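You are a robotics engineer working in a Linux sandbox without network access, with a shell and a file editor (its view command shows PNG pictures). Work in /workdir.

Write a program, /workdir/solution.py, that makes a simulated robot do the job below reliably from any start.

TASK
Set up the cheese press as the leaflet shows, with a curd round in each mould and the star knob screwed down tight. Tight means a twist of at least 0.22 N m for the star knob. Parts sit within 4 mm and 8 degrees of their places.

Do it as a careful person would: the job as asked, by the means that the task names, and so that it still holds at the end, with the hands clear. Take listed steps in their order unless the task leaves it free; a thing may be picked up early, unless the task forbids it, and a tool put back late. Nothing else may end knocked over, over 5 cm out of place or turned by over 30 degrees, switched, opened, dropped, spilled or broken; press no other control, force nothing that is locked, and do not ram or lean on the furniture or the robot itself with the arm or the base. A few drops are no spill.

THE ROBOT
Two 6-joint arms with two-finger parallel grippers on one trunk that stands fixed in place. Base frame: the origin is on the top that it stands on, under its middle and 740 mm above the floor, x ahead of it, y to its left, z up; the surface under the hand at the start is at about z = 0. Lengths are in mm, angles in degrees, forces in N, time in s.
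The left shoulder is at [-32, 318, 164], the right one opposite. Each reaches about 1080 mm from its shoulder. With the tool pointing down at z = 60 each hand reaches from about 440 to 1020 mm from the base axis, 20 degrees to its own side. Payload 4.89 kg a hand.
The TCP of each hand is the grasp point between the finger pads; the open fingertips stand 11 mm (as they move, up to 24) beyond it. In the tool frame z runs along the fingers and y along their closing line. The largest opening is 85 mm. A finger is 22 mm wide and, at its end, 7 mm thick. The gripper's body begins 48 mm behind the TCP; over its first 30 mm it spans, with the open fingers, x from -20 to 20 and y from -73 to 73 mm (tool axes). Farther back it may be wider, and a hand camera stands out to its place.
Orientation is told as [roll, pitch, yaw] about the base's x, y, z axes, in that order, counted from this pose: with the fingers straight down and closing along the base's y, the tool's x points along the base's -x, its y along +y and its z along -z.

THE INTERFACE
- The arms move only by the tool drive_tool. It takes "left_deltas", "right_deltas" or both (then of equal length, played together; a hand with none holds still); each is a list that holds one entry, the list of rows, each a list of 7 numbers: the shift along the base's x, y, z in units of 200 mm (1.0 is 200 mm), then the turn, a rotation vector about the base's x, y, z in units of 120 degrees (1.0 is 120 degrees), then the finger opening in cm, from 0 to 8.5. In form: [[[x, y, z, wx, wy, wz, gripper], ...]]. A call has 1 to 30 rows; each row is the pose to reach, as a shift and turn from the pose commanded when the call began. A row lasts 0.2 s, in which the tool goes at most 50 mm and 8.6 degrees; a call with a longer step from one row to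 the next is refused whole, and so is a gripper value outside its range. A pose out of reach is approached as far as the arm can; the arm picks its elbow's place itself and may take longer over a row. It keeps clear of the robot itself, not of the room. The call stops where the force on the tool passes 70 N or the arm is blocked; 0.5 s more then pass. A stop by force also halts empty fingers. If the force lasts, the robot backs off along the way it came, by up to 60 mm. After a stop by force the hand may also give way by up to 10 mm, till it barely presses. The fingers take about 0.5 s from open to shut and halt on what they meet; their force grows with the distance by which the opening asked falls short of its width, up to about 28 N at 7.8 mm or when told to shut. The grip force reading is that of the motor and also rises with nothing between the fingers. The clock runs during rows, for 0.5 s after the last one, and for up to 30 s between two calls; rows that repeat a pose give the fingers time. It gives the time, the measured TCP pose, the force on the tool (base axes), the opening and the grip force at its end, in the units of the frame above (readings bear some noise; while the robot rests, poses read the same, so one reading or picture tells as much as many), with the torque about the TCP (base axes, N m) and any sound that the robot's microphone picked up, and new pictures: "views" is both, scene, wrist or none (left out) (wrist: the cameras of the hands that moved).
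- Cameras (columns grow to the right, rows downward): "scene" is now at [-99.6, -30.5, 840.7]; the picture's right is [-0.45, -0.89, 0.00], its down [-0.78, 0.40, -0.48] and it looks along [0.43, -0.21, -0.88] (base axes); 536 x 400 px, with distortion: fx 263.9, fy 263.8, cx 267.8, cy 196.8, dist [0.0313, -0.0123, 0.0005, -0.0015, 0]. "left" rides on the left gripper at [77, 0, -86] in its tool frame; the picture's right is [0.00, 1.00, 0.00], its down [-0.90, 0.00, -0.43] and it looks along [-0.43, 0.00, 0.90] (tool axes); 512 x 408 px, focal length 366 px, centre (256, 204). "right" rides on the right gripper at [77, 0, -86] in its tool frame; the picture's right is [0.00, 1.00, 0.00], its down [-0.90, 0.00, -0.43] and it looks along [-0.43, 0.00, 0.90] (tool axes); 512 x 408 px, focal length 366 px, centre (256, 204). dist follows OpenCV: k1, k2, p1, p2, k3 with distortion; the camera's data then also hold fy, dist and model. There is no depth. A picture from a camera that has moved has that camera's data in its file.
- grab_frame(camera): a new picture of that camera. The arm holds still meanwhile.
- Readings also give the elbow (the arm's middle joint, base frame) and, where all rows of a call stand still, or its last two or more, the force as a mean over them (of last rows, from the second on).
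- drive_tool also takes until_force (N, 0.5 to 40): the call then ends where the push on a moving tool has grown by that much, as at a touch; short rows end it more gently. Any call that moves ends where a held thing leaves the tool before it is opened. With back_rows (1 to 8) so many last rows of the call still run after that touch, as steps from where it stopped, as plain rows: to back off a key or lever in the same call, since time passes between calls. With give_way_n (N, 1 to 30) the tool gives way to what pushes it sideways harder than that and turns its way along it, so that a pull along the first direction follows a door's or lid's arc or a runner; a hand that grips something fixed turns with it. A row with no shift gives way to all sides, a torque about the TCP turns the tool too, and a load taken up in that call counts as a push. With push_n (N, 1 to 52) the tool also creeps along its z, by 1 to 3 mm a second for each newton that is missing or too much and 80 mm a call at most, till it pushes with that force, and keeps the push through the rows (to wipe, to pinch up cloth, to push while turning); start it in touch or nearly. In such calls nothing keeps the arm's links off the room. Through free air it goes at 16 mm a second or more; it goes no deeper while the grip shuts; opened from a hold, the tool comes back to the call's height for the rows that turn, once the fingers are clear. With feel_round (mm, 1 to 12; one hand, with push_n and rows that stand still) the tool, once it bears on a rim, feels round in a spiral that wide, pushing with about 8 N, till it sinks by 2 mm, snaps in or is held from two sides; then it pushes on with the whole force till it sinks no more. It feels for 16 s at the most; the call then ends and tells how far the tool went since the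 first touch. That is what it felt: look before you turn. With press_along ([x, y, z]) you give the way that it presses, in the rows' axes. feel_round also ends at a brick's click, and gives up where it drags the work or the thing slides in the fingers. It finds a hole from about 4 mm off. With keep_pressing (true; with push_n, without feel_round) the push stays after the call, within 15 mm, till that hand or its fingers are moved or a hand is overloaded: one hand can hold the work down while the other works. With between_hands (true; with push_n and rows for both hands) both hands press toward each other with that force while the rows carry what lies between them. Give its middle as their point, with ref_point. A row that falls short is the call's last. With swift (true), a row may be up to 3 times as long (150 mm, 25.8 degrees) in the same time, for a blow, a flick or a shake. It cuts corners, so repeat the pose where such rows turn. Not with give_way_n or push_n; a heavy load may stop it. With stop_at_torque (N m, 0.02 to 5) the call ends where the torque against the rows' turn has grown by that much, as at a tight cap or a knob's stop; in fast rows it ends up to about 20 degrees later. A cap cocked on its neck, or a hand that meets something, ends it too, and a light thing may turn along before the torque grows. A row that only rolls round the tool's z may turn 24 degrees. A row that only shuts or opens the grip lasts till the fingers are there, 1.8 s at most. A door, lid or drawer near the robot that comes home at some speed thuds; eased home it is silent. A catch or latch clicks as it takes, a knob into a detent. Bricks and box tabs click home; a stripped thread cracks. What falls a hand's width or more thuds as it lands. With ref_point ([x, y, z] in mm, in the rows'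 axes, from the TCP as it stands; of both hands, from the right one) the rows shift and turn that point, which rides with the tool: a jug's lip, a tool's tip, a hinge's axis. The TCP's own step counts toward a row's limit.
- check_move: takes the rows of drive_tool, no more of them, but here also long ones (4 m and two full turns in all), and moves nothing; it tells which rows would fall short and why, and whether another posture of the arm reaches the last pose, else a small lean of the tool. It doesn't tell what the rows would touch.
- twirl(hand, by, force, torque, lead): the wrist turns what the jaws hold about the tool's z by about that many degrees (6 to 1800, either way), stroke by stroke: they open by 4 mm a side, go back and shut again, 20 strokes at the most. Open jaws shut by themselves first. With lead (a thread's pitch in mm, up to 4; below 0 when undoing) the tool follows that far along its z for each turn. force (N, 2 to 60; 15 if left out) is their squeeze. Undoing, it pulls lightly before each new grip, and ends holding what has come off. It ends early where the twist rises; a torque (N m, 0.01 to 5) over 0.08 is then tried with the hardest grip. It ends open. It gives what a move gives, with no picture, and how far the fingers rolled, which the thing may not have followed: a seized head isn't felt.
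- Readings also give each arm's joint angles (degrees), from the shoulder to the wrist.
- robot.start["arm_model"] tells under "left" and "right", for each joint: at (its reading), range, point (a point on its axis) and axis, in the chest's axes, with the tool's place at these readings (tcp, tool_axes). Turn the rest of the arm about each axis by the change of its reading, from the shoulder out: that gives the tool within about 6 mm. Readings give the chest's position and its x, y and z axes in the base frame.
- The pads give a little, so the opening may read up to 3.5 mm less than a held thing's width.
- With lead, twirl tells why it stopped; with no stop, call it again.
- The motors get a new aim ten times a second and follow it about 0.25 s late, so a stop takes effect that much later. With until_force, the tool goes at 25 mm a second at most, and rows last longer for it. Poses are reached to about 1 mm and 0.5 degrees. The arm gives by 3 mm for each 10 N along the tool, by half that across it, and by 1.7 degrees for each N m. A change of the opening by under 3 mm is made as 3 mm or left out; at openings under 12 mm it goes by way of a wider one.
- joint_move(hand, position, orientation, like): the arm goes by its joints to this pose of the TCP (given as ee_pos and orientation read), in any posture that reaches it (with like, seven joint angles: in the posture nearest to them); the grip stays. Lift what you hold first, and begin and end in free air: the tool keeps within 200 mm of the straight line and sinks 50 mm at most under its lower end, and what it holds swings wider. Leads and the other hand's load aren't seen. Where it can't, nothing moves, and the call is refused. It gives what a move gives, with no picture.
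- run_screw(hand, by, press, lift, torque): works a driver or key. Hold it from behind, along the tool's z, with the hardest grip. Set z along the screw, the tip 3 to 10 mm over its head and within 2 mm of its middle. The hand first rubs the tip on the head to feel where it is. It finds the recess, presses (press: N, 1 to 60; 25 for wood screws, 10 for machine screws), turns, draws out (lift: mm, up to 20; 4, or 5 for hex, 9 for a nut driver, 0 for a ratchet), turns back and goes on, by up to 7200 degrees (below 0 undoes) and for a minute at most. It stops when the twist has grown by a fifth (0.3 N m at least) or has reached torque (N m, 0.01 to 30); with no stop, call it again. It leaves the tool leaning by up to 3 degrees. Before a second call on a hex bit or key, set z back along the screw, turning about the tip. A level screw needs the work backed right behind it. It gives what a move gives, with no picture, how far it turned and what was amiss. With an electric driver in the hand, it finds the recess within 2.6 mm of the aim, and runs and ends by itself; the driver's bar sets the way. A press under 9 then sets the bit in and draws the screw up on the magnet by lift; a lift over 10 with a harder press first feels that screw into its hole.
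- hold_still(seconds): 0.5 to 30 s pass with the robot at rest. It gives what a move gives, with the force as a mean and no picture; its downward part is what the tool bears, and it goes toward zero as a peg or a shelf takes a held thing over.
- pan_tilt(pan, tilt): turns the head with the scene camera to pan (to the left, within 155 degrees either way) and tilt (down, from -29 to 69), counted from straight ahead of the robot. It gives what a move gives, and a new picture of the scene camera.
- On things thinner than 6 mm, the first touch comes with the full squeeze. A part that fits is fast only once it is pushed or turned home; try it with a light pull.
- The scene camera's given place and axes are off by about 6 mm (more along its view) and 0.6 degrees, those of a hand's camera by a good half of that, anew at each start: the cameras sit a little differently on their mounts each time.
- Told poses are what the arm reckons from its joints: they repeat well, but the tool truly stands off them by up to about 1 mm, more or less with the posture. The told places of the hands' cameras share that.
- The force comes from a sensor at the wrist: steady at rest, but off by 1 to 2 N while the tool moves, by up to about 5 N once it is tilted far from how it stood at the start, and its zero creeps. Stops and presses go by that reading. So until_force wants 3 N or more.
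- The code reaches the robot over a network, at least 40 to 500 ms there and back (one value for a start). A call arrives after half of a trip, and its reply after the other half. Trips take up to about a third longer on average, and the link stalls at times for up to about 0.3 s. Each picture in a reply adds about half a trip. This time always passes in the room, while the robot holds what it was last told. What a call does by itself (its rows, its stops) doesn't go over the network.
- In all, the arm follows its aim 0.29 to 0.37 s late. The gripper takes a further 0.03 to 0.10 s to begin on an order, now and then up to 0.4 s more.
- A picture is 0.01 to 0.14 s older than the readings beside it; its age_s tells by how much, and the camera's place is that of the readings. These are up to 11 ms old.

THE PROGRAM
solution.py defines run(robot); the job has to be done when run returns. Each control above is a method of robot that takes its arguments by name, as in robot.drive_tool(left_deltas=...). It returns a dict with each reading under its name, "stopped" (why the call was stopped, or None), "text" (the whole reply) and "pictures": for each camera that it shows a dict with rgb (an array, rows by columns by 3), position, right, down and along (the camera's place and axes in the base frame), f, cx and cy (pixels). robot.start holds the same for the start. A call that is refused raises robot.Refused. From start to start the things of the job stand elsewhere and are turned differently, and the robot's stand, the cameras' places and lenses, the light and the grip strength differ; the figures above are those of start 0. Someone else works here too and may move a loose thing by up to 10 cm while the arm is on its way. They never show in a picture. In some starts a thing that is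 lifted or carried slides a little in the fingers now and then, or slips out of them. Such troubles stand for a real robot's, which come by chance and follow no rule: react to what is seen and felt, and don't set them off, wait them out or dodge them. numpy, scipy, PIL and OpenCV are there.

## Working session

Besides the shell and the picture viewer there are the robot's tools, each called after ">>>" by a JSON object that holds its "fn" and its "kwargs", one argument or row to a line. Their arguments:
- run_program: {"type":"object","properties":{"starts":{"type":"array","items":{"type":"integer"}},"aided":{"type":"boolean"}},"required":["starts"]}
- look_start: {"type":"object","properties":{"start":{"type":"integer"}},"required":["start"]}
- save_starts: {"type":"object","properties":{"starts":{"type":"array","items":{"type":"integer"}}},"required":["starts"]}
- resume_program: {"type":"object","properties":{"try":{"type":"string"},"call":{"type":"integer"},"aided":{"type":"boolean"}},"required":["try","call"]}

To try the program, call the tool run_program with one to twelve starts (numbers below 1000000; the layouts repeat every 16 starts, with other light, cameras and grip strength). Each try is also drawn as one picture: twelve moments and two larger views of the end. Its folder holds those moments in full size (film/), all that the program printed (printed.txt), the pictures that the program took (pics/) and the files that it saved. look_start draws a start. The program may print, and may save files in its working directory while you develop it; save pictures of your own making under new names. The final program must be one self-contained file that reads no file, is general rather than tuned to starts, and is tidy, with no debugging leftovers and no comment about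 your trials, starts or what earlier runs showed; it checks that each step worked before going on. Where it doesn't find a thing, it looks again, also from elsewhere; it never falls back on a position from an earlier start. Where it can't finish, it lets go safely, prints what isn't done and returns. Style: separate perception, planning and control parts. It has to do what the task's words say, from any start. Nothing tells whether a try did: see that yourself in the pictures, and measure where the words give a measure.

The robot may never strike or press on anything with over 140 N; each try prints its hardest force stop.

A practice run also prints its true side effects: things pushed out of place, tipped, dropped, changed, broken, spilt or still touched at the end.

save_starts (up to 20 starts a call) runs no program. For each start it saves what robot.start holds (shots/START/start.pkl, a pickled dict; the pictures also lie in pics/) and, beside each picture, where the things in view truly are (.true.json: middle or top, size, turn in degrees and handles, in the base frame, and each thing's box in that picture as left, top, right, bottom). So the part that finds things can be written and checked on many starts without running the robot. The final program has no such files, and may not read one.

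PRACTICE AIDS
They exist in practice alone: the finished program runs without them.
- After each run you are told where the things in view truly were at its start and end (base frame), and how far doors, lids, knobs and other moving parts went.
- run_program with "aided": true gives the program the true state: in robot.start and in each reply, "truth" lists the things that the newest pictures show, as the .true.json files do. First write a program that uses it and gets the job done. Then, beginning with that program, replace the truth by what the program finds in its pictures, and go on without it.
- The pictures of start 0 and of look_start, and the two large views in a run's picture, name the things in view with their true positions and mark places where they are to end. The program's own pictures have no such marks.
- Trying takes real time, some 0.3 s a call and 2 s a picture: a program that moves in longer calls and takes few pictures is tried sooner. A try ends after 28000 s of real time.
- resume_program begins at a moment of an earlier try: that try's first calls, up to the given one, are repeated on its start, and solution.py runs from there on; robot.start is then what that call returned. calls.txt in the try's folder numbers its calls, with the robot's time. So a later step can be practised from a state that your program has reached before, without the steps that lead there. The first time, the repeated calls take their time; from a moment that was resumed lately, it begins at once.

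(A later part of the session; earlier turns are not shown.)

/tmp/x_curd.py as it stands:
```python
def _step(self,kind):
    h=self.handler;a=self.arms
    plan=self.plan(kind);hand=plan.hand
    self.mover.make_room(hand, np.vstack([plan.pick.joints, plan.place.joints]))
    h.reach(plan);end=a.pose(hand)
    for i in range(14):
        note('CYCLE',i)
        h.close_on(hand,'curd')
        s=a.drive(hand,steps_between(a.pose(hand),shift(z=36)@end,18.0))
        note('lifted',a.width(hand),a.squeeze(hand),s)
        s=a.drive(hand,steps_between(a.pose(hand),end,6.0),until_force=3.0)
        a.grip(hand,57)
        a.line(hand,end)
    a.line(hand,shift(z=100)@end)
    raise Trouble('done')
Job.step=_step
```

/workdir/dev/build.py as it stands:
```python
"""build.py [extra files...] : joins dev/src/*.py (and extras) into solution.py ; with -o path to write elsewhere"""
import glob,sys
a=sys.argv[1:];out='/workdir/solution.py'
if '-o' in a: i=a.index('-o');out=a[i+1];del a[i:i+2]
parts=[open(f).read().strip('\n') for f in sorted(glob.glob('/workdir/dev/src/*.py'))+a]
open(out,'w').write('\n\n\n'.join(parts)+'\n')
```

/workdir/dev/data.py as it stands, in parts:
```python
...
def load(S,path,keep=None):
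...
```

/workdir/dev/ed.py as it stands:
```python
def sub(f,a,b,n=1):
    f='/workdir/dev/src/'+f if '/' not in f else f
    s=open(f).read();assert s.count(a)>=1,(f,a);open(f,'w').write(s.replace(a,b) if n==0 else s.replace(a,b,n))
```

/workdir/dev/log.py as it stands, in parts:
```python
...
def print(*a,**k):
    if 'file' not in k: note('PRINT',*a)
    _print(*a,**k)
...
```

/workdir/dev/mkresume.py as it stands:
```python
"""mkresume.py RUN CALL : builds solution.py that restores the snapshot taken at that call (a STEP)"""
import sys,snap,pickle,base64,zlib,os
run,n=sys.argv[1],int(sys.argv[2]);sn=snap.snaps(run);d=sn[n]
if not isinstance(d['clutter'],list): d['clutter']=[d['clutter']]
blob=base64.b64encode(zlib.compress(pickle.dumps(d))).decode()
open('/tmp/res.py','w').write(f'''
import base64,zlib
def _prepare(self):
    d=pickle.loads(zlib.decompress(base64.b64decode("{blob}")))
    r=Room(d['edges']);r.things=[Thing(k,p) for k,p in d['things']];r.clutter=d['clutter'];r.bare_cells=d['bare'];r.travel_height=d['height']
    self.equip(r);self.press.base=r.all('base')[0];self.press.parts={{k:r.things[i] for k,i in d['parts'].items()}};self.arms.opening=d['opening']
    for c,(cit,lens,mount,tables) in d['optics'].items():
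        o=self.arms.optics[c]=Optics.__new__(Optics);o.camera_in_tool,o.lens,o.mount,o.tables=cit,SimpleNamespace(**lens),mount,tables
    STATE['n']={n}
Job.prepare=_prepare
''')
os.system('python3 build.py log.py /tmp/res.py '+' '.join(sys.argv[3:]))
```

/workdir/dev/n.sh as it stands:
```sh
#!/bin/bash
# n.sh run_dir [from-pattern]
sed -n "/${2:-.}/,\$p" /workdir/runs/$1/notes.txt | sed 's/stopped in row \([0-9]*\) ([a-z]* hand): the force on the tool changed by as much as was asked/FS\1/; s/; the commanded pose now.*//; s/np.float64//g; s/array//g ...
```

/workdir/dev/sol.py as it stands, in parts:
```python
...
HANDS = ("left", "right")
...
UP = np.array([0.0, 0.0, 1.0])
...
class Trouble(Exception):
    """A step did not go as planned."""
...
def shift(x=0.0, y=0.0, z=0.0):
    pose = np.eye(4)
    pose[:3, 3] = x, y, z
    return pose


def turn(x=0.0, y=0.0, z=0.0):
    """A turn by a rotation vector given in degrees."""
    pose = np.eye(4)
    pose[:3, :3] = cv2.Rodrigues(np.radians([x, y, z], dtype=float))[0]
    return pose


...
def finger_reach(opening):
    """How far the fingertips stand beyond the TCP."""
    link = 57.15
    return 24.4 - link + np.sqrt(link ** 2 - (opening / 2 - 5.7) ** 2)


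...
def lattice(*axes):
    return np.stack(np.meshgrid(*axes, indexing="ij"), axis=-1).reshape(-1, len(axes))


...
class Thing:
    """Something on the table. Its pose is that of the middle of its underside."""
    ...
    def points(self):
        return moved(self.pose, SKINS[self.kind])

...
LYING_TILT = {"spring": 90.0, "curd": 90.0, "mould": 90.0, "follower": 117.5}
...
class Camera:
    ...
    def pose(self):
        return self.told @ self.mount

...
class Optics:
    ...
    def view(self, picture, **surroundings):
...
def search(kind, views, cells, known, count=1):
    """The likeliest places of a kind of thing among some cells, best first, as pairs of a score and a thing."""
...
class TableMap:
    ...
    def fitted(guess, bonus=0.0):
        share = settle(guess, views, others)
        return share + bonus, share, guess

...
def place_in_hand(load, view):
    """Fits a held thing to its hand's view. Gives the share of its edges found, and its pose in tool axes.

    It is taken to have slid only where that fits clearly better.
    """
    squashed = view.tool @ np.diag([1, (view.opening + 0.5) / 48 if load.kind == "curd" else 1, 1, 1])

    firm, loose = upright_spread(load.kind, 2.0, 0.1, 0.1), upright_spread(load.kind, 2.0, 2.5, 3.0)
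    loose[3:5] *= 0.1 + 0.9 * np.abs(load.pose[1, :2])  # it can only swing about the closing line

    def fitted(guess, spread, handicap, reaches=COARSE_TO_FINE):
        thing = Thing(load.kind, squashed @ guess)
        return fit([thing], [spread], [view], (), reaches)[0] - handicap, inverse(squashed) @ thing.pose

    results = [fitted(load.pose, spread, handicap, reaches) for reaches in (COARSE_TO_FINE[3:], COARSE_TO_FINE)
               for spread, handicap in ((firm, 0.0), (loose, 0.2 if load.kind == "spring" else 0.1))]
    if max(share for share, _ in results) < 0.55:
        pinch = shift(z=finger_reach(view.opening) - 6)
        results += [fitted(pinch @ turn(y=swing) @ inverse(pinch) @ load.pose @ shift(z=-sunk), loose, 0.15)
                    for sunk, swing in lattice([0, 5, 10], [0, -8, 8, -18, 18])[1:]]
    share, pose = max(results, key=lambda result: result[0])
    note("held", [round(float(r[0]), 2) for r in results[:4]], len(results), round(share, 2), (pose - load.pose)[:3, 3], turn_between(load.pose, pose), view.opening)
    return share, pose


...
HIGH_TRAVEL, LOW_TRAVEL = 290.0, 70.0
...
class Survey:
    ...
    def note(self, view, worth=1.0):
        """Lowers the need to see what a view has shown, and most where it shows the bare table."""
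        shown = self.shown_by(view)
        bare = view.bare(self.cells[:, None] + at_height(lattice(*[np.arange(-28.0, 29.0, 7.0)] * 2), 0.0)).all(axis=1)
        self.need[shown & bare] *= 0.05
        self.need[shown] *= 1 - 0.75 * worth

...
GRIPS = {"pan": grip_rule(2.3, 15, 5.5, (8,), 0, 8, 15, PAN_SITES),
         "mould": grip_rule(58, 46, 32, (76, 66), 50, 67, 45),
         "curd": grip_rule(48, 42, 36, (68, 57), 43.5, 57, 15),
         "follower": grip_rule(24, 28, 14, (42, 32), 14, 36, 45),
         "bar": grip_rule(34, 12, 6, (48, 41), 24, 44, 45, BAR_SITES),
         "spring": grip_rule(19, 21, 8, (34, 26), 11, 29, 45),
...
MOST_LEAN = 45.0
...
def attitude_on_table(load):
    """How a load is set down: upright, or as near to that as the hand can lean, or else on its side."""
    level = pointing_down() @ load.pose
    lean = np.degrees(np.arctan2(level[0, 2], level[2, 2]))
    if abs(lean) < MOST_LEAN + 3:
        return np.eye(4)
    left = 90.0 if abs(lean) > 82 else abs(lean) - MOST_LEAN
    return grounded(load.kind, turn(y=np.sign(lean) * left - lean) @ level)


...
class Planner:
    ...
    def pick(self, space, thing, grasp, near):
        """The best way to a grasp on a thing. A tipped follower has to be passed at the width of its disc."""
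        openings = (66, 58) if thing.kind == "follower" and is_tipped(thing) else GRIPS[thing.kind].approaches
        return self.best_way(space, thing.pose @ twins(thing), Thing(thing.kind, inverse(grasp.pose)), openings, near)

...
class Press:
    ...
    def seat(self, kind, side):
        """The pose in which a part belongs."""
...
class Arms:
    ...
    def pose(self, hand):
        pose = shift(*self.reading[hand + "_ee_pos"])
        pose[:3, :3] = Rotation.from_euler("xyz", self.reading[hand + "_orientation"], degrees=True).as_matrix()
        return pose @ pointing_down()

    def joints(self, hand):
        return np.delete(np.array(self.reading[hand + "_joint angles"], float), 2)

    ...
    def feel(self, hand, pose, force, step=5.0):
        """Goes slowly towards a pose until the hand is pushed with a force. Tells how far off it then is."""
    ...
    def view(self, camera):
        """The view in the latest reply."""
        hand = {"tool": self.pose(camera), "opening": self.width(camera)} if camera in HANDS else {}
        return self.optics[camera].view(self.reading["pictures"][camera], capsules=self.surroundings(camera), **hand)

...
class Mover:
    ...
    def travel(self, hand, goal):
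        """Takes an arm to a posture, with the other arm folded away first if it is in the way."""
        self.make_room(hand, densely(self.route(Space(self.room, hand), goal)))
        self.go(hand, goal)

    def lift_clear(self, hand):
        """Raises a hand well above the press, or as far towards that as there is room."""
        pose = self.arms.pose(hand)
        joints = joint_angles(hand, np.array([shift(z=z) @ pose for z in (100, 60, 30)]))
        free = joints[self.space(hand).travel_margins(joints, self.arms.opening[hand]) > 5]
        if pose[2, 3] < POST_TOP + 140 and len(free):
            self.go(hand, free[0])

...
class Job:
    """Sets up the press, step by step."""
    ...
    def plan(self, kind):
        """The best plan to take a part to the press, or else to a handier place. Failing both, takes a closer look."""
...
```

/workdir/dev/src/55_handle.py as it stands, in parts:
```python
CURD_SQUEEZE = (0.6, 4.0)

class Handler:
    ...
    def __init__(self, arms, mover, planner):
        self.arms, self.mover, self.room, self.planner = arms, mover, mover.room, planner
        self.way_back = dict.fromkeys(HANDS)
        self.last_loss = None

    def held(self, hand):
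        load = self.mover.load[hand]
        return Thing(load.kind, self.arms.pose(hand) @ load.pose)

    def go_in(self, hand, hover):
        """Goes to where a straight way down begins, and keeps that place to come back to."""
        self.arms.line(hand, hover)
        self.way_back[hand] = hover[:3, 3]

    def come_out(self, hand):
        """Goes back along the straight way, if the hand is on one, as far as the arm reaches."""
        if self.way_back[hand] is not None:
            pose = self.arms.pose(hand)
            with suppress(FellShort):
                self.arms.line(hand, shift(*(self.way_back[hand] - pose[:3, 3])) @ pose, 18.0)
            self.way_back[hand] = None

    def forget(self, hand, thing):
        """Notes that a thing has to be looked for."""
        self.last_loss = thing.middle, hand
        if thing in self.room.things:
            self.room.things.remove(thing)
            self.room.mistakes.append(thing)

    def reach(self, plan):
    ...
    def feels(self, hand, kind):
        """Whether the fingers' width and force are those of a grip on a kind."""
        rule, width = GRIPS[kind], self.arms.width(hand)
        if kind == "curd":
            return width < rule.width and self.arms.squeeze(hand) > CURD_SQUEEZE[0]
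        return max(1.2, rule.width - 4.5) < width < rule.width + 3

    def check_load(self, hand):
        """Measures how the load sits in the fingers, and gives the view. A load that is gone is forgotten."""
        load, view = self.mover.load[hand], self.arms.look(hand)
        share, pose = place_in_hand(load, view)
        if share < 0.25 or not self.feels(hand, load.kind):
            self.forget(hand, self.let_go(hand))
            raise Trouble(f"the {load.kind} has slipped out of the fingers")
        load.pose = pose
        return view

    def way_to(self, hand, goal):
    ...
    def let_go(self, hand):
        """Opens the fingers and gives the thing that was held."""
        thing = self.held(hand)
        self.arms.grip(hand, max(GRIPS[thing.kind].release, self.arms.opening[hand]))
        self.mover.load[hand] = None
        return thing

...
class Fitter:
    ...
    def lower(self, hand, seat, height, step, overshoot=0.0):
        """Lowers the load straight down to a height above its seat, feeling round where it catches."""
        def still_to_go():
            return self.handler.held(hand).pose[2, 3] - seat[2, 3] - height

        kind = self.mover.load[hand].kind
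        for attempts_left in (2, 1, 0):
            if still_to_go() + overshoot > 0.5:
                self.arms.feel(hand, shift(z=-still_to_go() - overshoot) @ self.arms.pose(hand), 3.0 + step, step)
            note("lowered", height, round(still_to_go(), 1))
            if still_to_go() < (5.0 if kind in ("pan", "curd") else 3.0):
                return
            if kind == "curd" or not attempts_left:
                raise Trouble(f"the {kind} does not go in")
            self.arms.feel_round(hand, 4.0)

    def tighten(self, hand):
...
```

```bash
cd /workdir/dev; cat > cy.py <<'E'
import sys,re
for l in open(f'/workdir/runs/{sys.argv[1]}/notes.txt'):
    m=re.search(r' w ([\d.]+) ([\d.]+) ?(.*)',l)
    if 'CYCLE' in l: print()
    elif ' grip ' in l and m: print(f"{m[1]}/{m[2]}{'S' if 'left the tool' in l else ''}",end=' ')
    elif 'lifted' in l: print(l.split('lifted')[1].strip()[:40],'|',end=' ')
E
python3 cy.py 038_start33; python3 mkresume.py 037_start35 173 /tmp/x_curd.py
```

```text
53.2/0.1 50.0/0.0 47.6/0.7 44.8/4.4S 44.8/4.1S 44.4/1.2S 44.4/1.1 44.4 1.0 None | 57.2/0.0 
52.4/0.1 49.2/0.0 46.8/0.5 43.6/1.7 43.6/1.7 43.6 1.4 None | 57.6/0.1 
52.4/0.0 49.6/0.0 47.2/0.6 44.0/0.1S 44.0/0.9 44.0 1.5 None | 57.2/0.1 
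53.2/0.0 50.0/0.1 47.2/0.2 44.8/0.9S 44.4/1.1 44.4 0.6 None | 57.2/0.0 
52.4/0.0 49.6/0.0 46.8/0.6 45.6/0.3S 45.2/0.1 44.0/3.4 44.0 0.0 stopped in row 3 (right hand):  | 57.2/0.1 
53.2/0.1 50.0/0.0 47.2/0.2 43.6/1.7 43.6/1.4 43.6 1.8 None | 57.6/0.0 
52.4/0.1 49.6/0.1 46.8/0.2 44.0/0.8S 44.0/1.1 44.0 0.9 None | 57.2/0.1 
53.2/0.0 50.0/0.0 47.2/0.1 45.6/0.4S 43.2/2.0 43.2 1.2 None | 57.2/0.1 
53.2/0.1 49.2/0.0 46.8/0.3 43.6/2.0 43.6/2.2 43.2 1.4 None | 57.2/0.0 
52.4/0.0 49.2/0.1 46.8/0.2 43.6/1.7 43.6/1.3 43.6 1.3 None | 57.2/0.2 
52.4/0.0 49.2/0.1 46.8/0.8 44.4/0.7S 44.4/1.0 44.4 1.1 None | 57.2/0.0 
53.2/0.1 50.0/0.1 47.2/0.0 45.6/0.0S 43.6/1.5 43.2 1.5 None | 57.2/0.0 
52.4/0.0 49.2/0.1 46.8/0.8 43.6/1.9 43.6/1.6 43.2 1.4 None | 57.2/0.1 
52.4/0.2 49.2/0.0 46.8/0.9 43.6/2.0 43.6/1.3 43.6 1.1 None | 57.2/0.1 
```

>>> {"fn": "resume_program", "kwargs": {
  "try": "037_start35",
  "call": 173
}}

```text
start 35: the program ran to its end; ended at 660 s after 133 calls; force stops 0; side effects: none; picture: runs/039_start35/film.png
truly, at the start (base frame, mm): drip pan middle [71.0, -96.0, 12.0], turned 53.0 degrees; cheese mould middle [347.0, -108.0, 28.0], turned -162.0 degrees; curd round middle [316.0, -572.0, 23.0], turned -156.0 degrees; wooden follower middle [534.0, -185.0, 26.0], turned -33.0 degrees; cheese mould middle [251.0, -17.0, 28.0], turned 33.0 degrees; curd round middle [603.0, -240.0, 23.0], turned 176.0 degrees; wooden follower middle [392.0, -523.0, 26.0], turned 79.0 degrees; press bar middle [169.0, -342.0, 8.0], turned -58.0 degrees; press spring middle [400.0, -428.0, 9.0], turned 137.0 degrees; thrust washer middle [518.0, -328.0, 13.0], turned -144.0 degrees; star knob middle [644.0, -449.0, 11.0], turned 92.0 degrees; leaflet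 middle [567.0, 105.0, 133.0], turned -27.0 degrees; drying board middle [510.0, -289.0, 14.0], turned -48.0 degrees; press base middle [271.0, -224.0, 91.0], turned -45.0 degrees
truly, at the end (base frame, mm): drip pan middle [270.0, -223.0, 37.0], turned 136.0 degrees; cheese mould middle [234.0, -187.0, 57.0], turned -147.0 degrees; curd round middle [316.0, -572.0, 23.0], turned -156.0 degrees; wooden follower middle [534.0, -185.0, 26.0], turned -33.0 degrees; cheese mould middle [308.0, -259.0, 57.0], turned -146.0 degrees; curd round middle [606.0, -241.0, 23.0], turned -179.0 degrees; wooden follower middle [392.0, -523.0, 26.0], turned 79.0 degrees; press spring middle [400.0, -428.0, 9.0], turned 137.0 degrees; thrust washer middle [518.0, -328.0, 13.0], turned -144.0 degrees; star knob middle [644.0, -449.0, 11.0], turned 92.0 degrees; drying board middle [510.0, -289.0, 14.0], turned -48.0 degrees; cheese slate middle [444.0, -392.0, 3.0], turned -42.0 degrees; leaflet middle [567.0, 105.0, 133.0], turned -27.0 degrees; press base middle [270.0, -224.0, 91.0], turned -45.0 degrees
Stopped: done. Not done: curd, curd, follower, follower, bar, spring, washer, knob.
```

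```bash
cd /workdir/dev; python3 cy.py 039_start35
```

```text
53.1/0.1 49.9/0.0 47.3/1.2 42.0/2.7 42.3/2.6 42.0 2.5 None | 56.8/0.0 
52.8/0.1 49.9/0.0 44.7/0.7 44.4/1.6S 44.4/1.2 44.4 0.6 None | 57.1/0.0 
51.9/0.1 49.3/0.1 46.4/0.3 42.9/1.5 42.9/2.4 42.9 1.8 None | 56.8/0.1 
52.8/0.1 49.9/0.0 47.3/0.9 44.1/2.3S 44.1/1.2 44.1 1.5 None | 56.8/0.0 
52.8/0.0 49.6/0.0 46.7/0.6 45.2/0.0S 42.9/2.0 42.9 1.5 None | 57.7/0.0 
52.8/0.0 49.6/0.1 46.7/0.7 42.3/1.3 42.3/1.8 42.3 1.8 None | 57.1/0.0 
52.5/0.1 49.3/0.1 46.4/0.4 42.9/1.5 42.9/1.7 42.9 1.5 None | 57.7/0.0 
52.8/0.0 49.6/0.0 46.7/0.5 43.5/0.9S 43.5/1.2 43.5 1.0 None | 57.7/0.1 
52.8/0.1 49.6/0.0 46.7/0.1 42.9/2.1 42.9/1.9 42.3 1.8 None | 57.7/0.2 
52.5/0.0 49.6/0.1 46.4/0.1 42.3/1.6 42.3/2.2 42.0 1.6 None | 57.1/0.0 
53.1/0.1 49.9/0.0 47.3/0.0 42.9/2.1 42.9/1.5 42.9 1.0 None | 57.7/0.1 
52.8/0.1 49.6/0.1 46.7/0.0 42.9/1.7 42.9/1.4 42.9 1.6 None | 56.8/0.0 
52.8/0.1 49.6/0.0 46.7/0.1 42.3/1.9 42.9/1.7 42.3 1.8 None | 57.7/0.1 
52.5/0.0 49.6/0.0 46.4/0.0 42.9/1.9 42.9/1.9 42.3 0.8 None | 57.7/0.1 
```

```bash
cd /workdir/dev; python3 - <<'E'
from ed import sub
sub('55_handle.py','CURD_SQUEEZE = (0.6, 4.0)','CURD_SQUEEZE = (0.4, 3.2)')
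sub('30_grasp.py','(68, 57), 43.5, 57, 15)','(68, 57), 43, 57, 15)')
sub('55_handle.py','''        self.way_back = dict.fromkeys(HANDS)
''','''        self.way_back, self.source = dict.fromkeys(HANDS), dict.fromkeys(HANDS)
''')
sub('55_handle.py','''        self.room.things.remove(thing)
        self.mover.load[hand] = Thing(''','''        self.room.things.remove(thing)
        self.source[hand] = plan.pick.joints[-1], plan.pick.out, arms.pose(hand)
        self.mover.load[hand] = Thing(''')
sub('55_handle.py','''        share, pose = place_in_hand(load, view)
        if share < 0.25 or not self.feels(hand, load.kind):
            self.forget(hand, self.let_go(hand))
            raise Trouble(f"the {load.kind} has slipped out of the fingers")
        load.pose = pose
        return view
''','''        (share, pose), felt = place_in_hand(load, view), self.feels(hand, load.kind)
        if share < 0.25 or not (felt or load.kind == "curd"):
            if felt:
                self.put_back(hand)
            self.forget(hand, self.let_go(hand))
            raise Trouble(f"the {load.kind} has slipped {'in' if felt else 'out of'} the fingers")
        load.pose = pose
        if self.way_back[hand] is None and self.held(hand).points()[:, 2].min() < LOW_TRAVEL - 10:
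            self.mover.lift_clear(hand)
        return view

    def put_back(self, hand):
        """Takes a load whose place in the fingers is unknown back to where it came from, and eases it down."""
        posture, out, end = self.source[hand]
        self.come_out(hand)
        self.mover.travel(hand, posture)
        self.go_in(hand, shift(*out) @ end)
        self.arms.feel(hand, end, 4.0)
''')
sub('55_handle.py','''        def still_to_go():
            return self.handler.held(hand).pose[2, 3] - seat[2, 3] - height

        kind = self.mover.load[hand].kind
        for attempts_left in (2, 1, 0):
            if still_to_go() + overshoot > 0.5:
                self.arms.feel(hand, shift(z=-still_to_go() - overshoot) @ self.arms.pose(hand), 3.0 + step, step)
            note("lowered", height, round(still_to_go(), 1))
            if still_to_go() < (5.0 if kind in ("pan", "curd") else 3.0):
                return
''','''        def still_to_go():
            return self.handler.held(hand).points()[:, 2].min() - seat[2, 3] - height

        kind = self.mover.load[hand].kind
        near_enough = 5.0 if kind in ("pan", "curd") else 3.0
        for attempts_left in (2, 1, 0):
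            if still_to_go() + overshoot > 0.5:
                self.arms.feel(hand, shift(z=-still_to_go() - overshoot) @ self.arms.pose(hand), 3.0 + step, step)
            note("lowered", height, round(still_to_go(), 1))
            if still_to_go() > near_enough:
                self.handler.check_load(hand)
            if still_to_go() < near_enough:
                return
''')
sub('30_grasp.py','''    left = 90.0 if abs(lean) > 82 else abs(lean) - MOST_LEAN
''','''    left = 90.0 if abs(lean) > 82 and load.kind in LYING_TILT else abs(lean) - MOST_LEAN
''')
sub('16_stock.py','''    if max(share for share, _ in results) < 0.55:
        pinch = shift(z=finger_reach(view.opening) - 6)
        results += [fitted(pinch @ turn(y=swing) @ inverse(pinch) @ load.pose @ shift(z=-sunk), loose, 0.15)
                    for sunk, swing in lattice([0, 5, 10], [0, -8, 8, -18, 18])[1:]]
''','''    pinch = shift(z=finger_reach(view.opening) - 6)
    for enough, slides in ((0.55, lattice([0, 5, 10], [0, -8, 8, -18, 18])[1:]),
                           (0.4, lattice([0, 4], np.r_[-78:-25:7, 27:80:7]))):
        if max(share for share, _ in results) < enough:
            results += [fitted(pinch @ turn(y=swing) @ inverse(pinch) @ load.pose @ shift(z=-sunk), loose, 0.15)
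                        for sunk, swing in slides]
''')
E
python3 build.py -o sol.py; export OMP_NUM_THREADS=1 OPENBLAS_NUM_THREADS=1; time python3 t23.py 037_start38 037_start33 019_start1
```

```text
037_start38 83 1 pan EMPTY 0.30 [0.13, 0.02, 0.14, 0.04] [29.2  2.9 25.6] [-0.7 62.  -1.1] 0.0
037_start38 101 1 pan  0.45 [0.16, 0.06, 0.16, 0.06] [38.5  0.9 20.5] [-0.2 74.3 -1.4] 3.1
037_start38 128 2 pan  0.57 [0.39, 0.29, 0.46, 0.57] [ 1.8  0.6 -0.8] [-0.3  1.2 -0.2] 2.8
037_start38 318 1 washer  0.80 [0.76, 0.8, 0.8, 0.8] [ 1.6  0.2 -2.3] [-0.   2.8  0. ] 27.9
037_start33 89 2 pan  0.64 [0.53, 0.46, 0.61, 0.64] [-0.4  1.2 -1.2] [-0.1 -0.5 -0.1] 3.2
037_start33 148 3 mould  0.62 [0.55, 0.61, 0.56, 0.62] [-0.4 -0.2  1.7] [ 0.   0.4 -0. ] 58.0
037_start33 167 1 curd  0.11 [0.09, 0.01, 0.11, 0.02] [-1.3 -0.4 -0. ] [-0.  0.  0.] 47.6
037_start33 186 1 curd  0.12 [0.12, 0.01, 0.09, 0.04] [ 0.2 -0.7 -0. ] [-0.  0.  0.] 44.0
037_start33 227 1 curd  0.09 [0.06, 0.01, 0.09, 0.02] [-0.8 -1.  -0. ] [-0. -0. -0.] 47.6
037_start33 243 1 curd  0.59 [0.57, 0.59, 0.53, 0.59] [-0.9 -0.6  0.5] [-0.  -1.6 -0. ] 43.6
037_start33 303 1 bar  0.72 [0.64, 0.72, 0.68, 0.72] [ 0.1 -0.8 -1.2] [-0.  -0.1  0.3] 34.0
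019_start1 91 1 pan  0.65 [0.52, 0.53, 0.52, 0.49] [0.3 0.6 1.7] [-0.2  4.  -0.2] 2.7
019_start1 155 1 curd  0.14 [0.14, 0.03, 0.12, 0.06] [ 0.7  0.4 -0. ] [-0. -0. -0.] 40.5
019_start1 172 2 curd  0.66 [0.39, 0.29, 0.41, 0.66] [-1.1  0.5  6.2] [-0.1 -0.8 -0. ] 39.6
019_start1 194 1 curd  0.55 [0.39, 0.55, 0.52, 0.55] [-0.4 -0.1 -2. ] [ 0.3 -0.1  0. ] 41.7
019_start1 214 2 curd  0.65 [0.61, 0.65, 0.63, 0.65] [ 0.7 -0.   0.7] [-0.3  1.3 -0. ] 41.7
019_start1 258 3 follower  0.53 [0.53, 0.53, 0.51, 0.52] [ 0.7 -0.2 -1.1] [-0.   0.3  0. ] 24.0
019_start1 307 1 bar  0.77 [0.72, 0.77, 0.72, 0.76] [ 0.1  0.5 -0.9] [ 0.  -0.3 -0.1] 34.0
114 {'pan': [0.5, 0.64], 'mould': [0.62, 0.74], 'curd': [0.11, 0.67], 'follower': [0.59, 0.67], 'bar': [0.74, 0.83], 'spring': [0.67, 0.74], 'washer': [0.82, 0.89], 'knob': [0.69, 0.75]}
real	0m18.980s
user	0m17.703s
sys	0m1.095s
```

```bash
cd /workdir/dev; python3 - <<'E'
from ed import sub
sub('16_stock.py','''    for enough, slides in ((0.55, lattice([0, 5, 10], [0, -8, 8, -18, 18])[1:]),
                           (0.4, lattice([0, 4], np.r_[-78:-25:7, 27:80:7]))):
        if max(share for share, _ in results) < enough:
            results += [fitted(pinch @ turn(y=swing) @ inverse(pinch) @ load.pose @ shift(z=-sunk), loose, 0.15)
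''','''    for enough, handicap, slides in ((0.55, 0.15, lattice([0, 5, 10], [0, -8, 8, -18, 18])[1:]),
                                     (0.35, 0.25, lattice([0, 4], np.r_[-83:-25:7, 27:85:7]))):
        if max(share for share, _ in results) < enough:
            results += [fitted(pinch @ turn(y=swing) @ inverse(pinch) @ load.pose @ shift(z=-sunk), loose, handicap)
''')
E
./n.sh 037_start38 "STEP pan" 200 | sed '/STEP mould/,$d' | head -30; cat snap.py; cat v.py; python3 v.py 037_start38:101
```

```text
73@199 STEP pan
73@199 plan pan left 0 0 27 44
75@203 locate pan [[0.87, 0.87]]
75@203 hover pan 2.2 [12.8 -299.1 -0.1] 0.0
79@212 down 0.78 [-0.3 0.4 1.6]
80@214 grip {} z 30.1 F [0.1, 0.2, 0.1] T [0.02, 0.01, -0.01] w 2.8 19.5 
81@216 play {} z 126.2 F [-0.3, 0.3, -0.1] T [-0.05, -0.05, -0.02] w 0.0 19.1 stopped in row 8 (left hand): the held thing left the tool; the commanded pose is now the measured one 
81@216 PRINT Setback: the left arm was stopped: stopped in row 8 (left hand): the held thing left the tool; the commanded pose is now the measured one.
83@217 held [0.14, 0.02] 16 0.14 [0.6 -0.6 0. ] [0. -0. 0.2] 0.0
84@219 grip {} z 153.4 F [-0.2, 0.3, -0.1] T [-0.04, -0.04, -0.04] w 8.1 0.0 
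84@219 PRINT Setback: the pan has slipped out of the fingers.
92@229 locate pan [[0.89, 0.89]]
92@229 find 150.0 left 4 []
92@229 plan pan left 0 0 15 51
95@238 locate pan [[0.83, 0.83]]
95@238 hover pan 0.7 [28.4 -271.9 0.2] 0.0
98@246 down 0.87 [-0.2 -0.6 1.1]
99@248 grip {} z 30.8 F [-0.2, 0.8, 1.5] T [0.03, -0.2, 0.04] w 2.8 19.3 
101@250 held [0.16, 0.07] 16 0.16 [0.5 0.4 -0. ] [0. 0. 0.2] 3.1
102@252 grip {} z 152.9 F [-0.5, 0.6, -0.6] T [-0.07, -0.06, -0.03] w 8.1 0.0 
102@252 PRINT Setback: the pan has slipped out of the fingers.
118@276 locate pan [[0.85, 0.85]]
118@276 find 150.0 left 8 []
118@276 plan pan left 0 0 30 61
120@282 locate pan [[0.87, 0.87]]
120@282 hover pan 1.2 [-18. -271. 0.3] 0.0
123@290 down 0.83 [0.2 0. 1.1]
124@291 grip {} z 30.4 F [0.3, 0.6, 0.1] T [-0.04, 0.13, 0.02] w 2.8 19.5 
126@293 held [0.75, 0.69] 2 0.75 [0.4 -0.9 0. ] [0. -0. -0.4] 2.8
128@298 held [0.46, 0.58] 2 0.58 [1.6 0.7 -0.3] [-1.5 1.1 -0.1] 2.8
import pickle,numpy as np
def room_of(S,d):
    r=S.Room(d['edges']);r.things=[S.Thing(k,p) for k,p in d['things']];r.clutter=d['clutter'] if isinstance(d['clutter'],list) else [d['clutter']];r.bare_cells=d['bare'];r.travel_height=d['height'];return r
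def snaps(run): return pickle.load(open(f'/workdir/runs/{run}/snaps.pkl','rb'))
def log(run): return pickle.load(open(f'/workdir/runs/{run}/log.pkl','rb'))
def joints(l,h): return np.delete(np.array(l['reading'][h+'_joint angles'],float),2)
import sys;sys.path.insert(0,'/workdir/dev')
import snap,cv2,numpy as np
from mont import mont
ims=[]
for a in sys.argv[1:]:
    run,ns=a.split(':');L={l['n']:l for l in snap.log(run)}
    for n in ns.split(','):
        p=list(L[int(n)]['picture'].values())[0];im=cv2.imdecode(p['rgb'],1)[...,::-1].copy()
        cv2.putText(im,f'{run} {n}',(5,15),0,0.5,(0,0,255),1);ims.append(im)
mont(ims,3,'/workdir/view/a.png',1.0)
```

View /workdir/view/a.png

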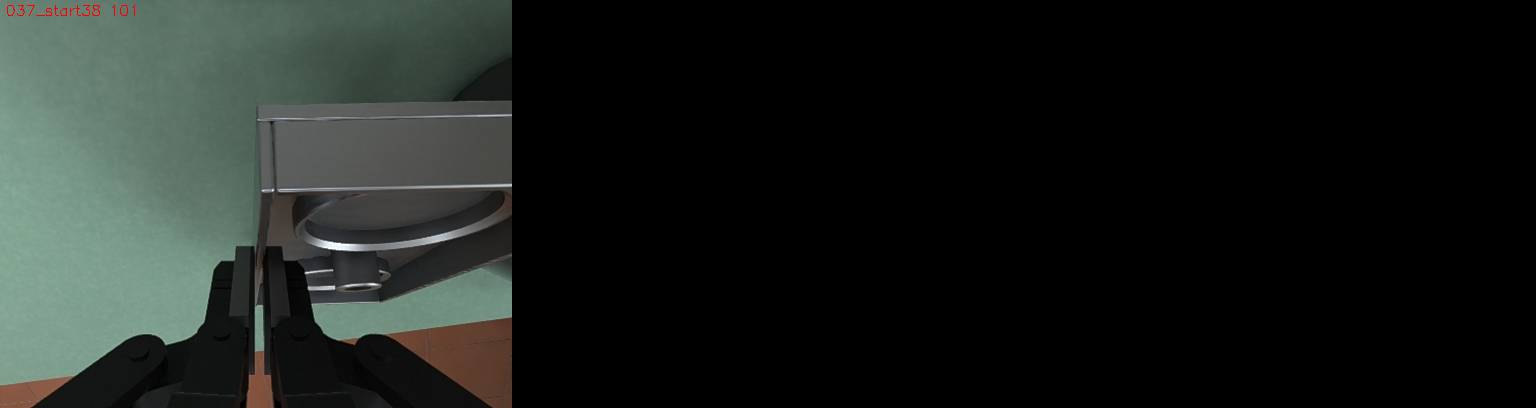

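```bash
cd /workdir/runs; for r in 01[3-9]* 02* 03*; do [ -f $r/notes.txt ] || continue; python3 - $r <<'E'
import sys,re
r=sys.argv[1];L=open(r+'/notes.txt').read().split('\n')
on=False;cur=None;out=[]
for l in L:
    if 'STEP' in l: on='pan' in l
    if not on: continue
    if ' plan ' in l: plan=' '.join(l.split()[3:])
    if ' down ' in l: cur=[plan,'|'];out.append(cur);continue
    if cur is None: continue
    m=re.search(r'z ([\d.]+) .* w ([\d.]+) ([\d.]+) ?(.*)',l)
    if ' grip ' in l and m and len(cur)==2: cur.append(f"z{m[1]} {m[2]}/{m[3]}")
    elif 'left the tool' in l and 'PRINT' not in l: cur.append('LEFT z'+m[1] if m else 'LEFT')
    elif ' held ' in l and 'PRINT' not in l:
        b=re.findall(r'\[([^\]]*)\]',l)
        if b and len(cur)<7: cur.append('sw'+b[-1].split()[1])
for c in out: print(r,*c)
E
done | sort -t/ -k2 -n
```

```text
013_start11 right 0 0 30 54 | z29.7 2.8/15.6 sw-0. sw-1. sw0.8
037_start33 left 0 0 30 60 | z30.8 2.8/16.3 sw0.1 sw-0. sw0.2
037_start39 left 0 0 30 51 | z30.2 2.8/16.4 sw20.2 sw-0.1 sw-0.
037_start42 left 0 0 27 55 | z29.5 2.9/16.5 sw0.1 sw0.1 sw0.
019_start4 left 0 0 30 57 | z30.6 2.8/17.3 sw16.2 sw-0. sw0.
021_start6 left 0 0 27 42 | z30.1 2.7/18.6 LEFT z134.8 sw-0.
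021_start6 left 0 0 15 52 | z30.7 2.7/18.8 sw-0. sw-0. sw0.
037_start38 left 0 0 15 51 | z30.8 2.8/19.3 sw0.
019_start1 left 0 0 30 60 | z29.5 2.7/19.5 sw4. sw-0. sw-0. sw0.04,
037_start38 left 0 0 27 44 | z30.1 2.8/19.5 LEFT z126.2 sw-0.
037_start38 left 0 0 30 61 | z30.4 2.8/19.5 sw-0. sw1.1 sw-0.
019_start3 left 0 0 30 65 | z30.0 2.7/23.1 sw0. sw0. sw0.
037_start32 left 0 0 30 53 | z29.9 2.7/23.6 sw-0. sw0. sw0.1
019_start0 left 0 0 30 53 | z30.2 2.9/23.7 sw-0. sw0. sw-0.
021_start8 left 0 0 12 61 | z29.8 2.7/25.1 sw0. sw-1.7 sw1.4
021_start7 left 0 0 30 49 | z29.8 2.7/25.2 sw18.7 sw0.1 sw0.
013_start8 left 0 0 13 61 | z30.3 2.7/25.3 sw-0.3 sw-1.2 sw-0.3
032_start27 right 0 0 12 64 | z52.8 2.8/27.2 sw-0.1 sw-0.1 sw-0.
021_start12 left -15 0 30 48 | z31.1 2.7/27.5 sw-9.8 sw1.5 sw-0. sw0.05,
021_start27 right 0 0 30 54 | z30.0 2.8/27.5 LEFT z152.6 sw-0.
021_start27 right 0 0 28 58 | z30.1 2.8/27.8 LEFT z152.6 sw0.
021_start17 left 0 0 30 62 | z30.4 2.7/30.8 sw-0.1 sw0.2 sw0.
021_start20 left 0 0 30 58 | z30.5 2.8/31.3 sw15.9 sw-0.1 sw-0.1
021_start2 left 0 0 30 61 | z29.1 2.9/31.5 sw0. sw0.1 sw0.1
013_start2 left 0 0 30 61 | z29.7 2.9/32.0 sw0.1 sw0.6 sw-0.3
037_start35 left 0 0 9 48 | z30.0 2.9/34.0 sw0. sw-3.1 sw0. sw0.14,
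013_start13 left 0 0 30 62 | z29.8 2.9/34.4 sw0.5 sw-0.5 sw0.2
021_start13 left 0 0 30 60 | z30.1 2.9/34.9 sw0.1 sw0. sw-0.
037_start35 left 0 0 24 61 | z29.8 2.9/35.3 sw0. sw-0. sw0. sw0.
037_start36 left 0 0 30 56 | z30.0 2.7/37.1 sw16.9 sw-0.1 sw-0.1
019_start14 left 0 0 30 59 | z29.7 2.8/38.6 sw0. sw-0. sw-0.
021_start15 left 0 0 30 61 | z30.6 2.9/38.9 sw0.1 sw-3.7 sw0. sw-0.09,
037_start37 left 0 0 30 58 | z29.4 2.7/39.3 sw0. sw1. sw-1.5
021_start9 left 0 0 30 63 | z29.7 2.9/40.2 sw0.1 sw0. sw-0.3
019_start10 right 0 0 30 57 | z29.8 2.9/40.7 sw0. sw0. sw-0.
```

```bash
cd /workdir/dev; cat > mkmid.py <<'E'
"""mkmid.py RUN STEPCALL LOGN [extra] : resume just before logged picture LOGN with its things and load"""
import sys,snap,pickle,base64,zlib,os
run,n,m=sys.argv[1],int(sys.argv[2]),int(sys.argv[3])
l=[l for l in snap.log(run) if l['n']==m][0]
blob=base64.b64encode(zlib.compress(pickle.dumps(dict(things=l['things'],load=l['load'])))).decode()
open('/tmp/mid.py','w').write(f'''
_prepare0=Job.prepare
def _prepare1(self):
    _prepare0(self);d=pickle.loads(zlib.decompress(base64.b64decode("{blob}")))
    keep=list(self.press.parts.values())+[self.press.base]
    self.room.things[:]=keep+[Thing(k,p) for k,p in d['things'] if not any(t.kind==k and np.linalg.norm((t.pose-p)[:3,3])<8 for t in keep)]
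    for h,(k,p) in d['load'].items():
        self.mover.load[h]=Thing(k,p);self.arms.opening[h]=GRIPS[k].hold
        pose=self.arms.pose(h);out=UP*(pose[2,3]-30)
        self.handler.source[h]=self.arms.joints(h),out,shift(*-out)@pose
    STATE['n']={m-1}
Job.prepare=_prepare1
''')
os.system(f'python3 mkresume.py {run} {n} /tmp/mid.py '+' '.join(sys.argv[4:]))
E
cat > /tmp/stop1.py <<'E'
_step1=Job.step
def _step2(self,kind):
    _step1(self,kind);raise Trouble('done')
Job.step=_step2
E
python3 mkmid.py 037_start38 73 101 /tmp/stop1.py
```

```text
(no output)
```

>>> {"fn": "resume_program", "kwargs": {
  "try": "037_start38",
  "call": 100
}}

```text
start 38: the program ran to its end; ended at 347 s after 31 calls; force stops 0; side effects: none; picture: runs/040_start38/film.png
truly, at the start (base frame, mm): drip pan middle [13.0, -299.0, 12.0], turned 38.0 degrees; cheese mould middle [322.0, -46.0, 28.0], turned -60.0 degrees; curd round middle [440.0, -448.0, 26.0], turned 11.0 degrees; cheese mould middle [85.0, -79.0, 28.0], turned 178.0 degrees; curd round middle [451.0, -642.0, 23.0], turned 105.0 degrees; wooden follower middle [603.0, -582.0, 26.0], turned -12.0 degrees; press bar middle [378.0, -166.0, 8.0], turned -179.0 degrees; thrust washer middle [576.0, -320.0, 5.0], turned -162.0 degrees; star knob middle [436.0, -291.0, 11.0], turned 27.0 degrees; leaflet middle [643.0, -59.0, 133.0], turned -59.0 degrees
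truly, at the end (base frame, mm): drip pan middle [273.0, -294.0, 37.0], turned -45.0 degrees; cheese mould middle [322.0, -46.0, 28.0], turned -60.0 degrees; curd round middle [440.0, -448.0, 26.0], turned 11.0 degrees; wooden follower middle [224.0, -447.0, 26.0], turned 145.0 degrees; cheese mould middle [85.0, -79.0, 28.0], turned 178.0 degrees; press bar middle [378.0, -166.0, 8.0], turned -179.0 degrees; thrust washer middle [576.0, -320.0, 5.0], turned -162.0 degrees; star knob middle [436.0, -291.0, 11.0], turned 27.0 degrees; press base middle [272.0, -294.0, 91.0], turned -45.0 degrees
A rest was left out: there is no free way for the right arm.
A rest was left out: there is no free way for the right arm.
A rest was left out: there is no free way for the right arm.
Stopped: done. Not done: mould, mould, curd, curd, follower, follower, bar, spring, washer, knob.
```

```bash
cd /workdir/dev; ./n.sh 040_start38 . 200 | head -50
```

```text
None STEP pan
101@250 held [0.17, 0.06, 0.18, 0.07] 54 0.36 [26.5 0.4 22.9] [-0.3 54.7 -0.1] 3.1
104@257 held [0.47, 0.45, 0.52, 0.57] 4 0.57 [-2.2 -2.6 5.6] [1.4 0.9 -0.4] 3.1
108@268 grip {} z 49.4 F [-0.3, 1.0, -1.0] T [0.03, 0.02, 0.15] w 8.1 0.1 
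109@270 plan pan left 0 0 30 60
112@278 locate pan [[0.85, 0.85]]
112@278 hover pan 2.9 [-40.7 -219.3 0.2] 0.0
115@285 down 0.77 [-0.1 0.4 1.3]
116@286 grip {} z 30.7 F [-0.3, 0.7, 2.7] T [-0.12, 0.02, -0.05] w 2.8 19.6 
118@288 held [0.51, 0.66, 0.54, 0.69] 4 0.69 [0.3 0.6 -1.1] [0.1 0.4 0. ] 2.8
118@288 rest right [112. -5. 40. 35. 90. 119.8] 43
118@288 PRINT A rest was left out: there is no free way for the right arm.
118@288 rest right [128. -5. 40. 35. 90. 119.8] 43
118@288 PRINT A rest was left out: there is no free way for the right arm.
118@288 rest right [128. -22. 62. 40. 90. 119.8] 43
118@288 PRINT A rest was left out: there is no free way for the right arm.
120@322 held [0.79, 0.7, 0.78, 0.69] 4 0.79 [-0. -0.5 0.1] [0. -0.1 0.1] 2.8
120@322 guides [0.8] [([0.9, -0.1, -0.1])]
123@327 held [0.76, 0.67, 0.76, 0.67] 4 0.76 [0.1 -0. -0. ] [0. 0. -0.2] 2.8
125@331 lowered 147.0 0.3
126@337 lowered 10.0 -0.7
127@340 lowered 0.0 1.3
128@341 grip {} z 55.8 F [-0.7, 0.6, -0.1] T [-0.09, -0.1, 0.01] w 8.1 0.1 
130@344 placed 1 0.88 [0.8 -0.2 -0.2] [-0.2 -0.2 -0.1] [1.0]
130@344 PRINT Stopped: done. Not done: mould, mould, curd, curd, follower, follower, bar, spring, washer, knob.
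```

View /workdir/runs/040_start38/film.png

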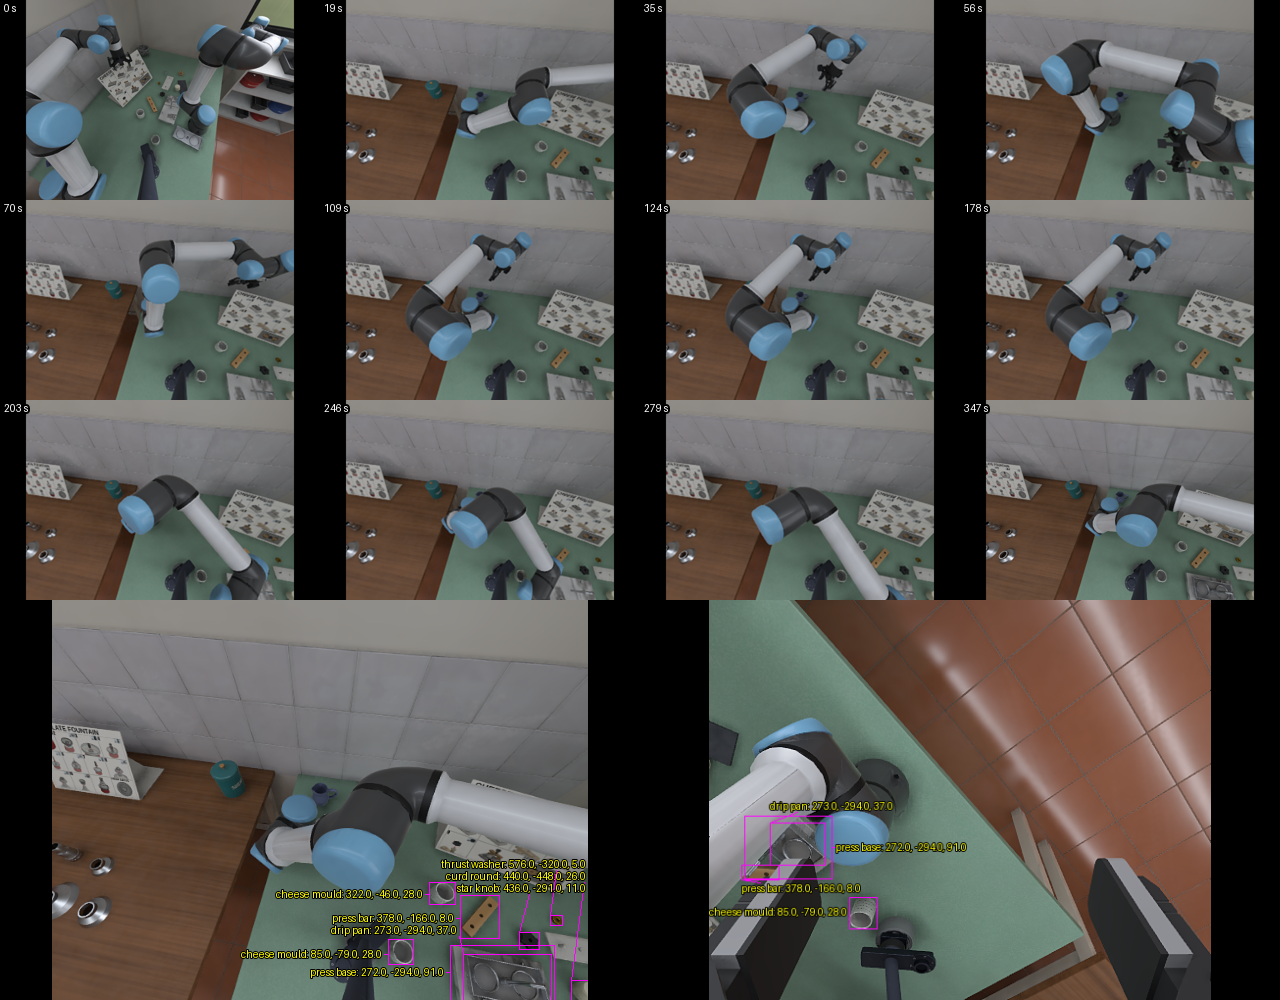

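```bash
cd /workdir/dev; ./n.sh 037_start35 "STEP bar" 330 | sed '/STEP washer/,$d' | head -80; grep -h "fell short\|text:.*short\|robot's body\|would meet" ../runs/03[2-7]*/notes.txt | cut -c1-260 | grep -v PRINT | head -40
```

```text
262@628 STEP bar
262@628 plan bar left 0 0 30 28
262@628 rest right [-160. -22. 62. 40. 90. -97.] -72
266@642 locate bar [[0.91, 0.91]]
266@642 hover bar 0.8 [168.8 -342.2 0.8] 0.0
268@648 text: ["left hand out of reach, approached as far as the arm can: row 16 (row 16: the arm would meet the robot's body; short by 4.0 mm and 0.0 degrees)"]
268@648 PRINT Setback: the left arm fell short.
269@649 plan bar left 0 0 30 25
271@651 locate bar [[0.91, 0.91]]
271@651 hover bar 0.3 [168.8 -341.9 0.8] 0.0
273@657 text: ["left hand out of reach, approached as far as the arm can: row 16 (row 16: the arm would meet the robot's body; short by 5.0 mm and 0.0 degrees)"]
273@657 PRINT Setback: the left arm fell short.
274@659 plan bar left 0 0 30 30
274@659 rest right [144. -22. 62. 40. 90. -96.3] 47
274@659 PRINT A rest was left out: there is no free way for the right arm.
274@659 rest right [144. -5. 40. 35. 90. -96.3] 47
274@659 PRINT A rest was left out: there is no free way for the right arm.
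274@659 rest right [144. -24. 90. 66. 90. -96.3] 47
274@659 PRINT A rest was left out: there is no free way for the right arm.
277@696 locate bar [[0.91, 0.91]]
277@696 hover bar 0.1 [168.8 -342. 0.7] 0.0
279@702 text: ["left hand out of reach, approached as far as the arm can: row 16 (row 16: the arm would meet the robot's body; short by 6.0 mm and 0.0 degrees)"]
279@702 PRINT Setback: the left arm fell short.
280@704 plan bar left 0 0 30 21
282@705 locate bar [[0.91, 0.91]]
282@705 hover bar 0.3 [169. -342.2 0.6] 0.0
284@711 text: ["left hand out of reach, approached as far as the arm can: row 16 (row 16: the arm would meet the robot's body; short by 6.0 mm and 0.0 degrees)"]
284@711 PRINT Setback: the left arm fell short.
285@713 plan bar left -30 0 27 25
288@720 locate bar [[0.92, 0.92]]
288@720 hover bar 0.8 [168.6 -341.4 0.5] 0.0
290@725 text: ["left hand out of reach, approached as far as the arm can: row 10 (row 10: the arm would meet the robot's body; short by 5.0 mm and 0.0 degrees)"]
290@725 PRINT Setback: the left arm fell short.
291@726 plan bar left -15 0 27 32
293@728 locate bar [[0.91, 0.91]]
293@728 hover bar 0.7 [168.8 -342. 0.7] 0.0
296@735 down 0.89 [0.3 -0.2 0.1]
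297@737 grip {} z 32.6 F [-0.2, 0.5, 1.6] T [0.02, 0.06, 0.02] w 33.9 34.7 
299@739 held [0.81, 0.7] 2 0.81 [-0.8 -0.2 0.1] [-0.1 -0. -0.2] 33.9
301@742 held [0.87, 0.77] 2 0.87 [0.3 -0.2 -0.1] [0. -0. 0.1] 33.9
301@742 guides [0.76, 0.8, 0.82] [([0.8, 0.1, 0.4]), ([1.1, -0.4, 0.4]), ([0.2, 0.3, 0.8])]
304@745 held [0.88, 0.78] 2 0.88 [-0.3 -0.1 0.1] [-0. -0. -0.1] 33.9
306@749 lowered 59.5 -0.4
307@752 lowered 10.0 -0.7
308@755 lowered 0.0 0.9
309@756 grip {} z 145.0 F [-0.5, 0.7, 0.6] T [-0.07, -0.04, 0.03] w 44.4 0.1 
311@758 placed 1 0.89 [-0.4 0.4 0.7] [-0.2 -0.2 -0.2] [0.95]
311@758 STEP spring
311@758 plan spring right push [32.5 -32.5 0. ] 3 3
311@758 rest left [0. -5. 40. 35. 90. 18.9] 37
314@773 locate spring [[0.64, 0.64], [0.72, 0.48], [0.7, 0.58], [0.68, 0.57], [0.33, 0.23]]
314@773 hover spring 9.9 [394.1 -443.1 6.5] 84.4
321@793 locate spring [[0.6, 0.6], [0.86, 0.68], [0.65, 0.52], [0.51, 0.39], [0.68, 0.56]]
321@793 PRINT Setback: no hand can take the spring as it was seen.
328@816 locate spring [[0.65, 0.65], [0.81, 0.65], [0.55, 0.42], [0.61, 0.48], [0.52, 0.41]]
328@816 PRINT Setback: no hand can take the spring as it was seen.
328@816 plan spring right -45.0 0 2 5
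331@829 locate spring [[0.8, 0.8], [0.63, 0.46], [0.85, 0.7], [0.77, 0.62], [0.7, 0.58]]
331@829 hover spring 1.6 [389.9 -438.3 10. ] 94.0
334@835 down 0.72 [-0.1 -0.3 -4.3]
335@837 grip {} z 24.9 F [1.1, 1.0, 0.0] T [-0.08, 0.16, 0.01] w 19.7 30.2 
337@839 held [0.8, 0.65] 2 0.8 [-1.7 -0.3 1.6] [-0. -0. 0.] 19.7
339@845 held [0.82, 0.66] 2 0.82 [-0.5 -0.2 0.4] [-0. -0. 0.] 19.7
339@845 guides [0.69] [([0.5, 0.1, 0.3])]
342@848 held [0.85, 0.68] 2 0.85 [-0.5 0. 0.4] [-0. -0. 0.] 19.7
344@851 lowered 43.5 9.4
345@861 feel_round {'feel_round': 4.0, 'push_n': 8.0, 'press_along': [0, 0, -1]} z 160.9 F [0.7, -0.2, 1.4] T [-0.03, 0.16, 0.06] w 19.7 29.8 stopped in row 1 (right hand): it sank and bears again, or is held from two sides; the commanded pose is now the measured one 
345@861 text: ['the right tool went since the first touch: [-3.3, 0.4, -51.2]', 'stopped in row 1 (right hand): it sank and bears again, or is held from two sides; the commanded pose is now the measured one']
345@861 lowered 43.5 -41.5
345@861 lowered 10.0 -8.0
346@862 lowered 0.0 2.0
347@864 grip {} z 160.9 F [0.8, 0.0, 0.5] T [-0.04, 0.06, 0.05] w 28.7 0.0 
349@865 placed 1 0.82 [-1.1 0.3 -0.3] [0.3 -0. -0. ] [0.58]
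268@648       text: ["left hand out of reach, approached as far as the arm can: row 16 (row 16: the arm would meet the robot's body; short by 4.0 mm and 0.0 degrees)"]
273@657       text: ["left hand out of reach, approached as far as the arm can: row 16 (row 16: the arm would meet the robot's body; short by 5.0 mm and 0.0 degrees)"]
279@702       text: ["left hand out of reach, approached as far as the arm can: row 16 (row 16: the arm would meet the robot's body; short by 6.0 mm and 0.0 degrees)"]
284@711       text: ["left hand out of reach, approached as far as the arm can: row 16 (row 16: the arm would meet the robot's body; short by 6.0 mm and 0.0 degrees)"]
290@725       text: ["left hand out of reach, approached as far as the arm can: row 10 (row 10: the arm would meet the robot's body; short by 5.0 mm and 0.0 degrees)"]
```

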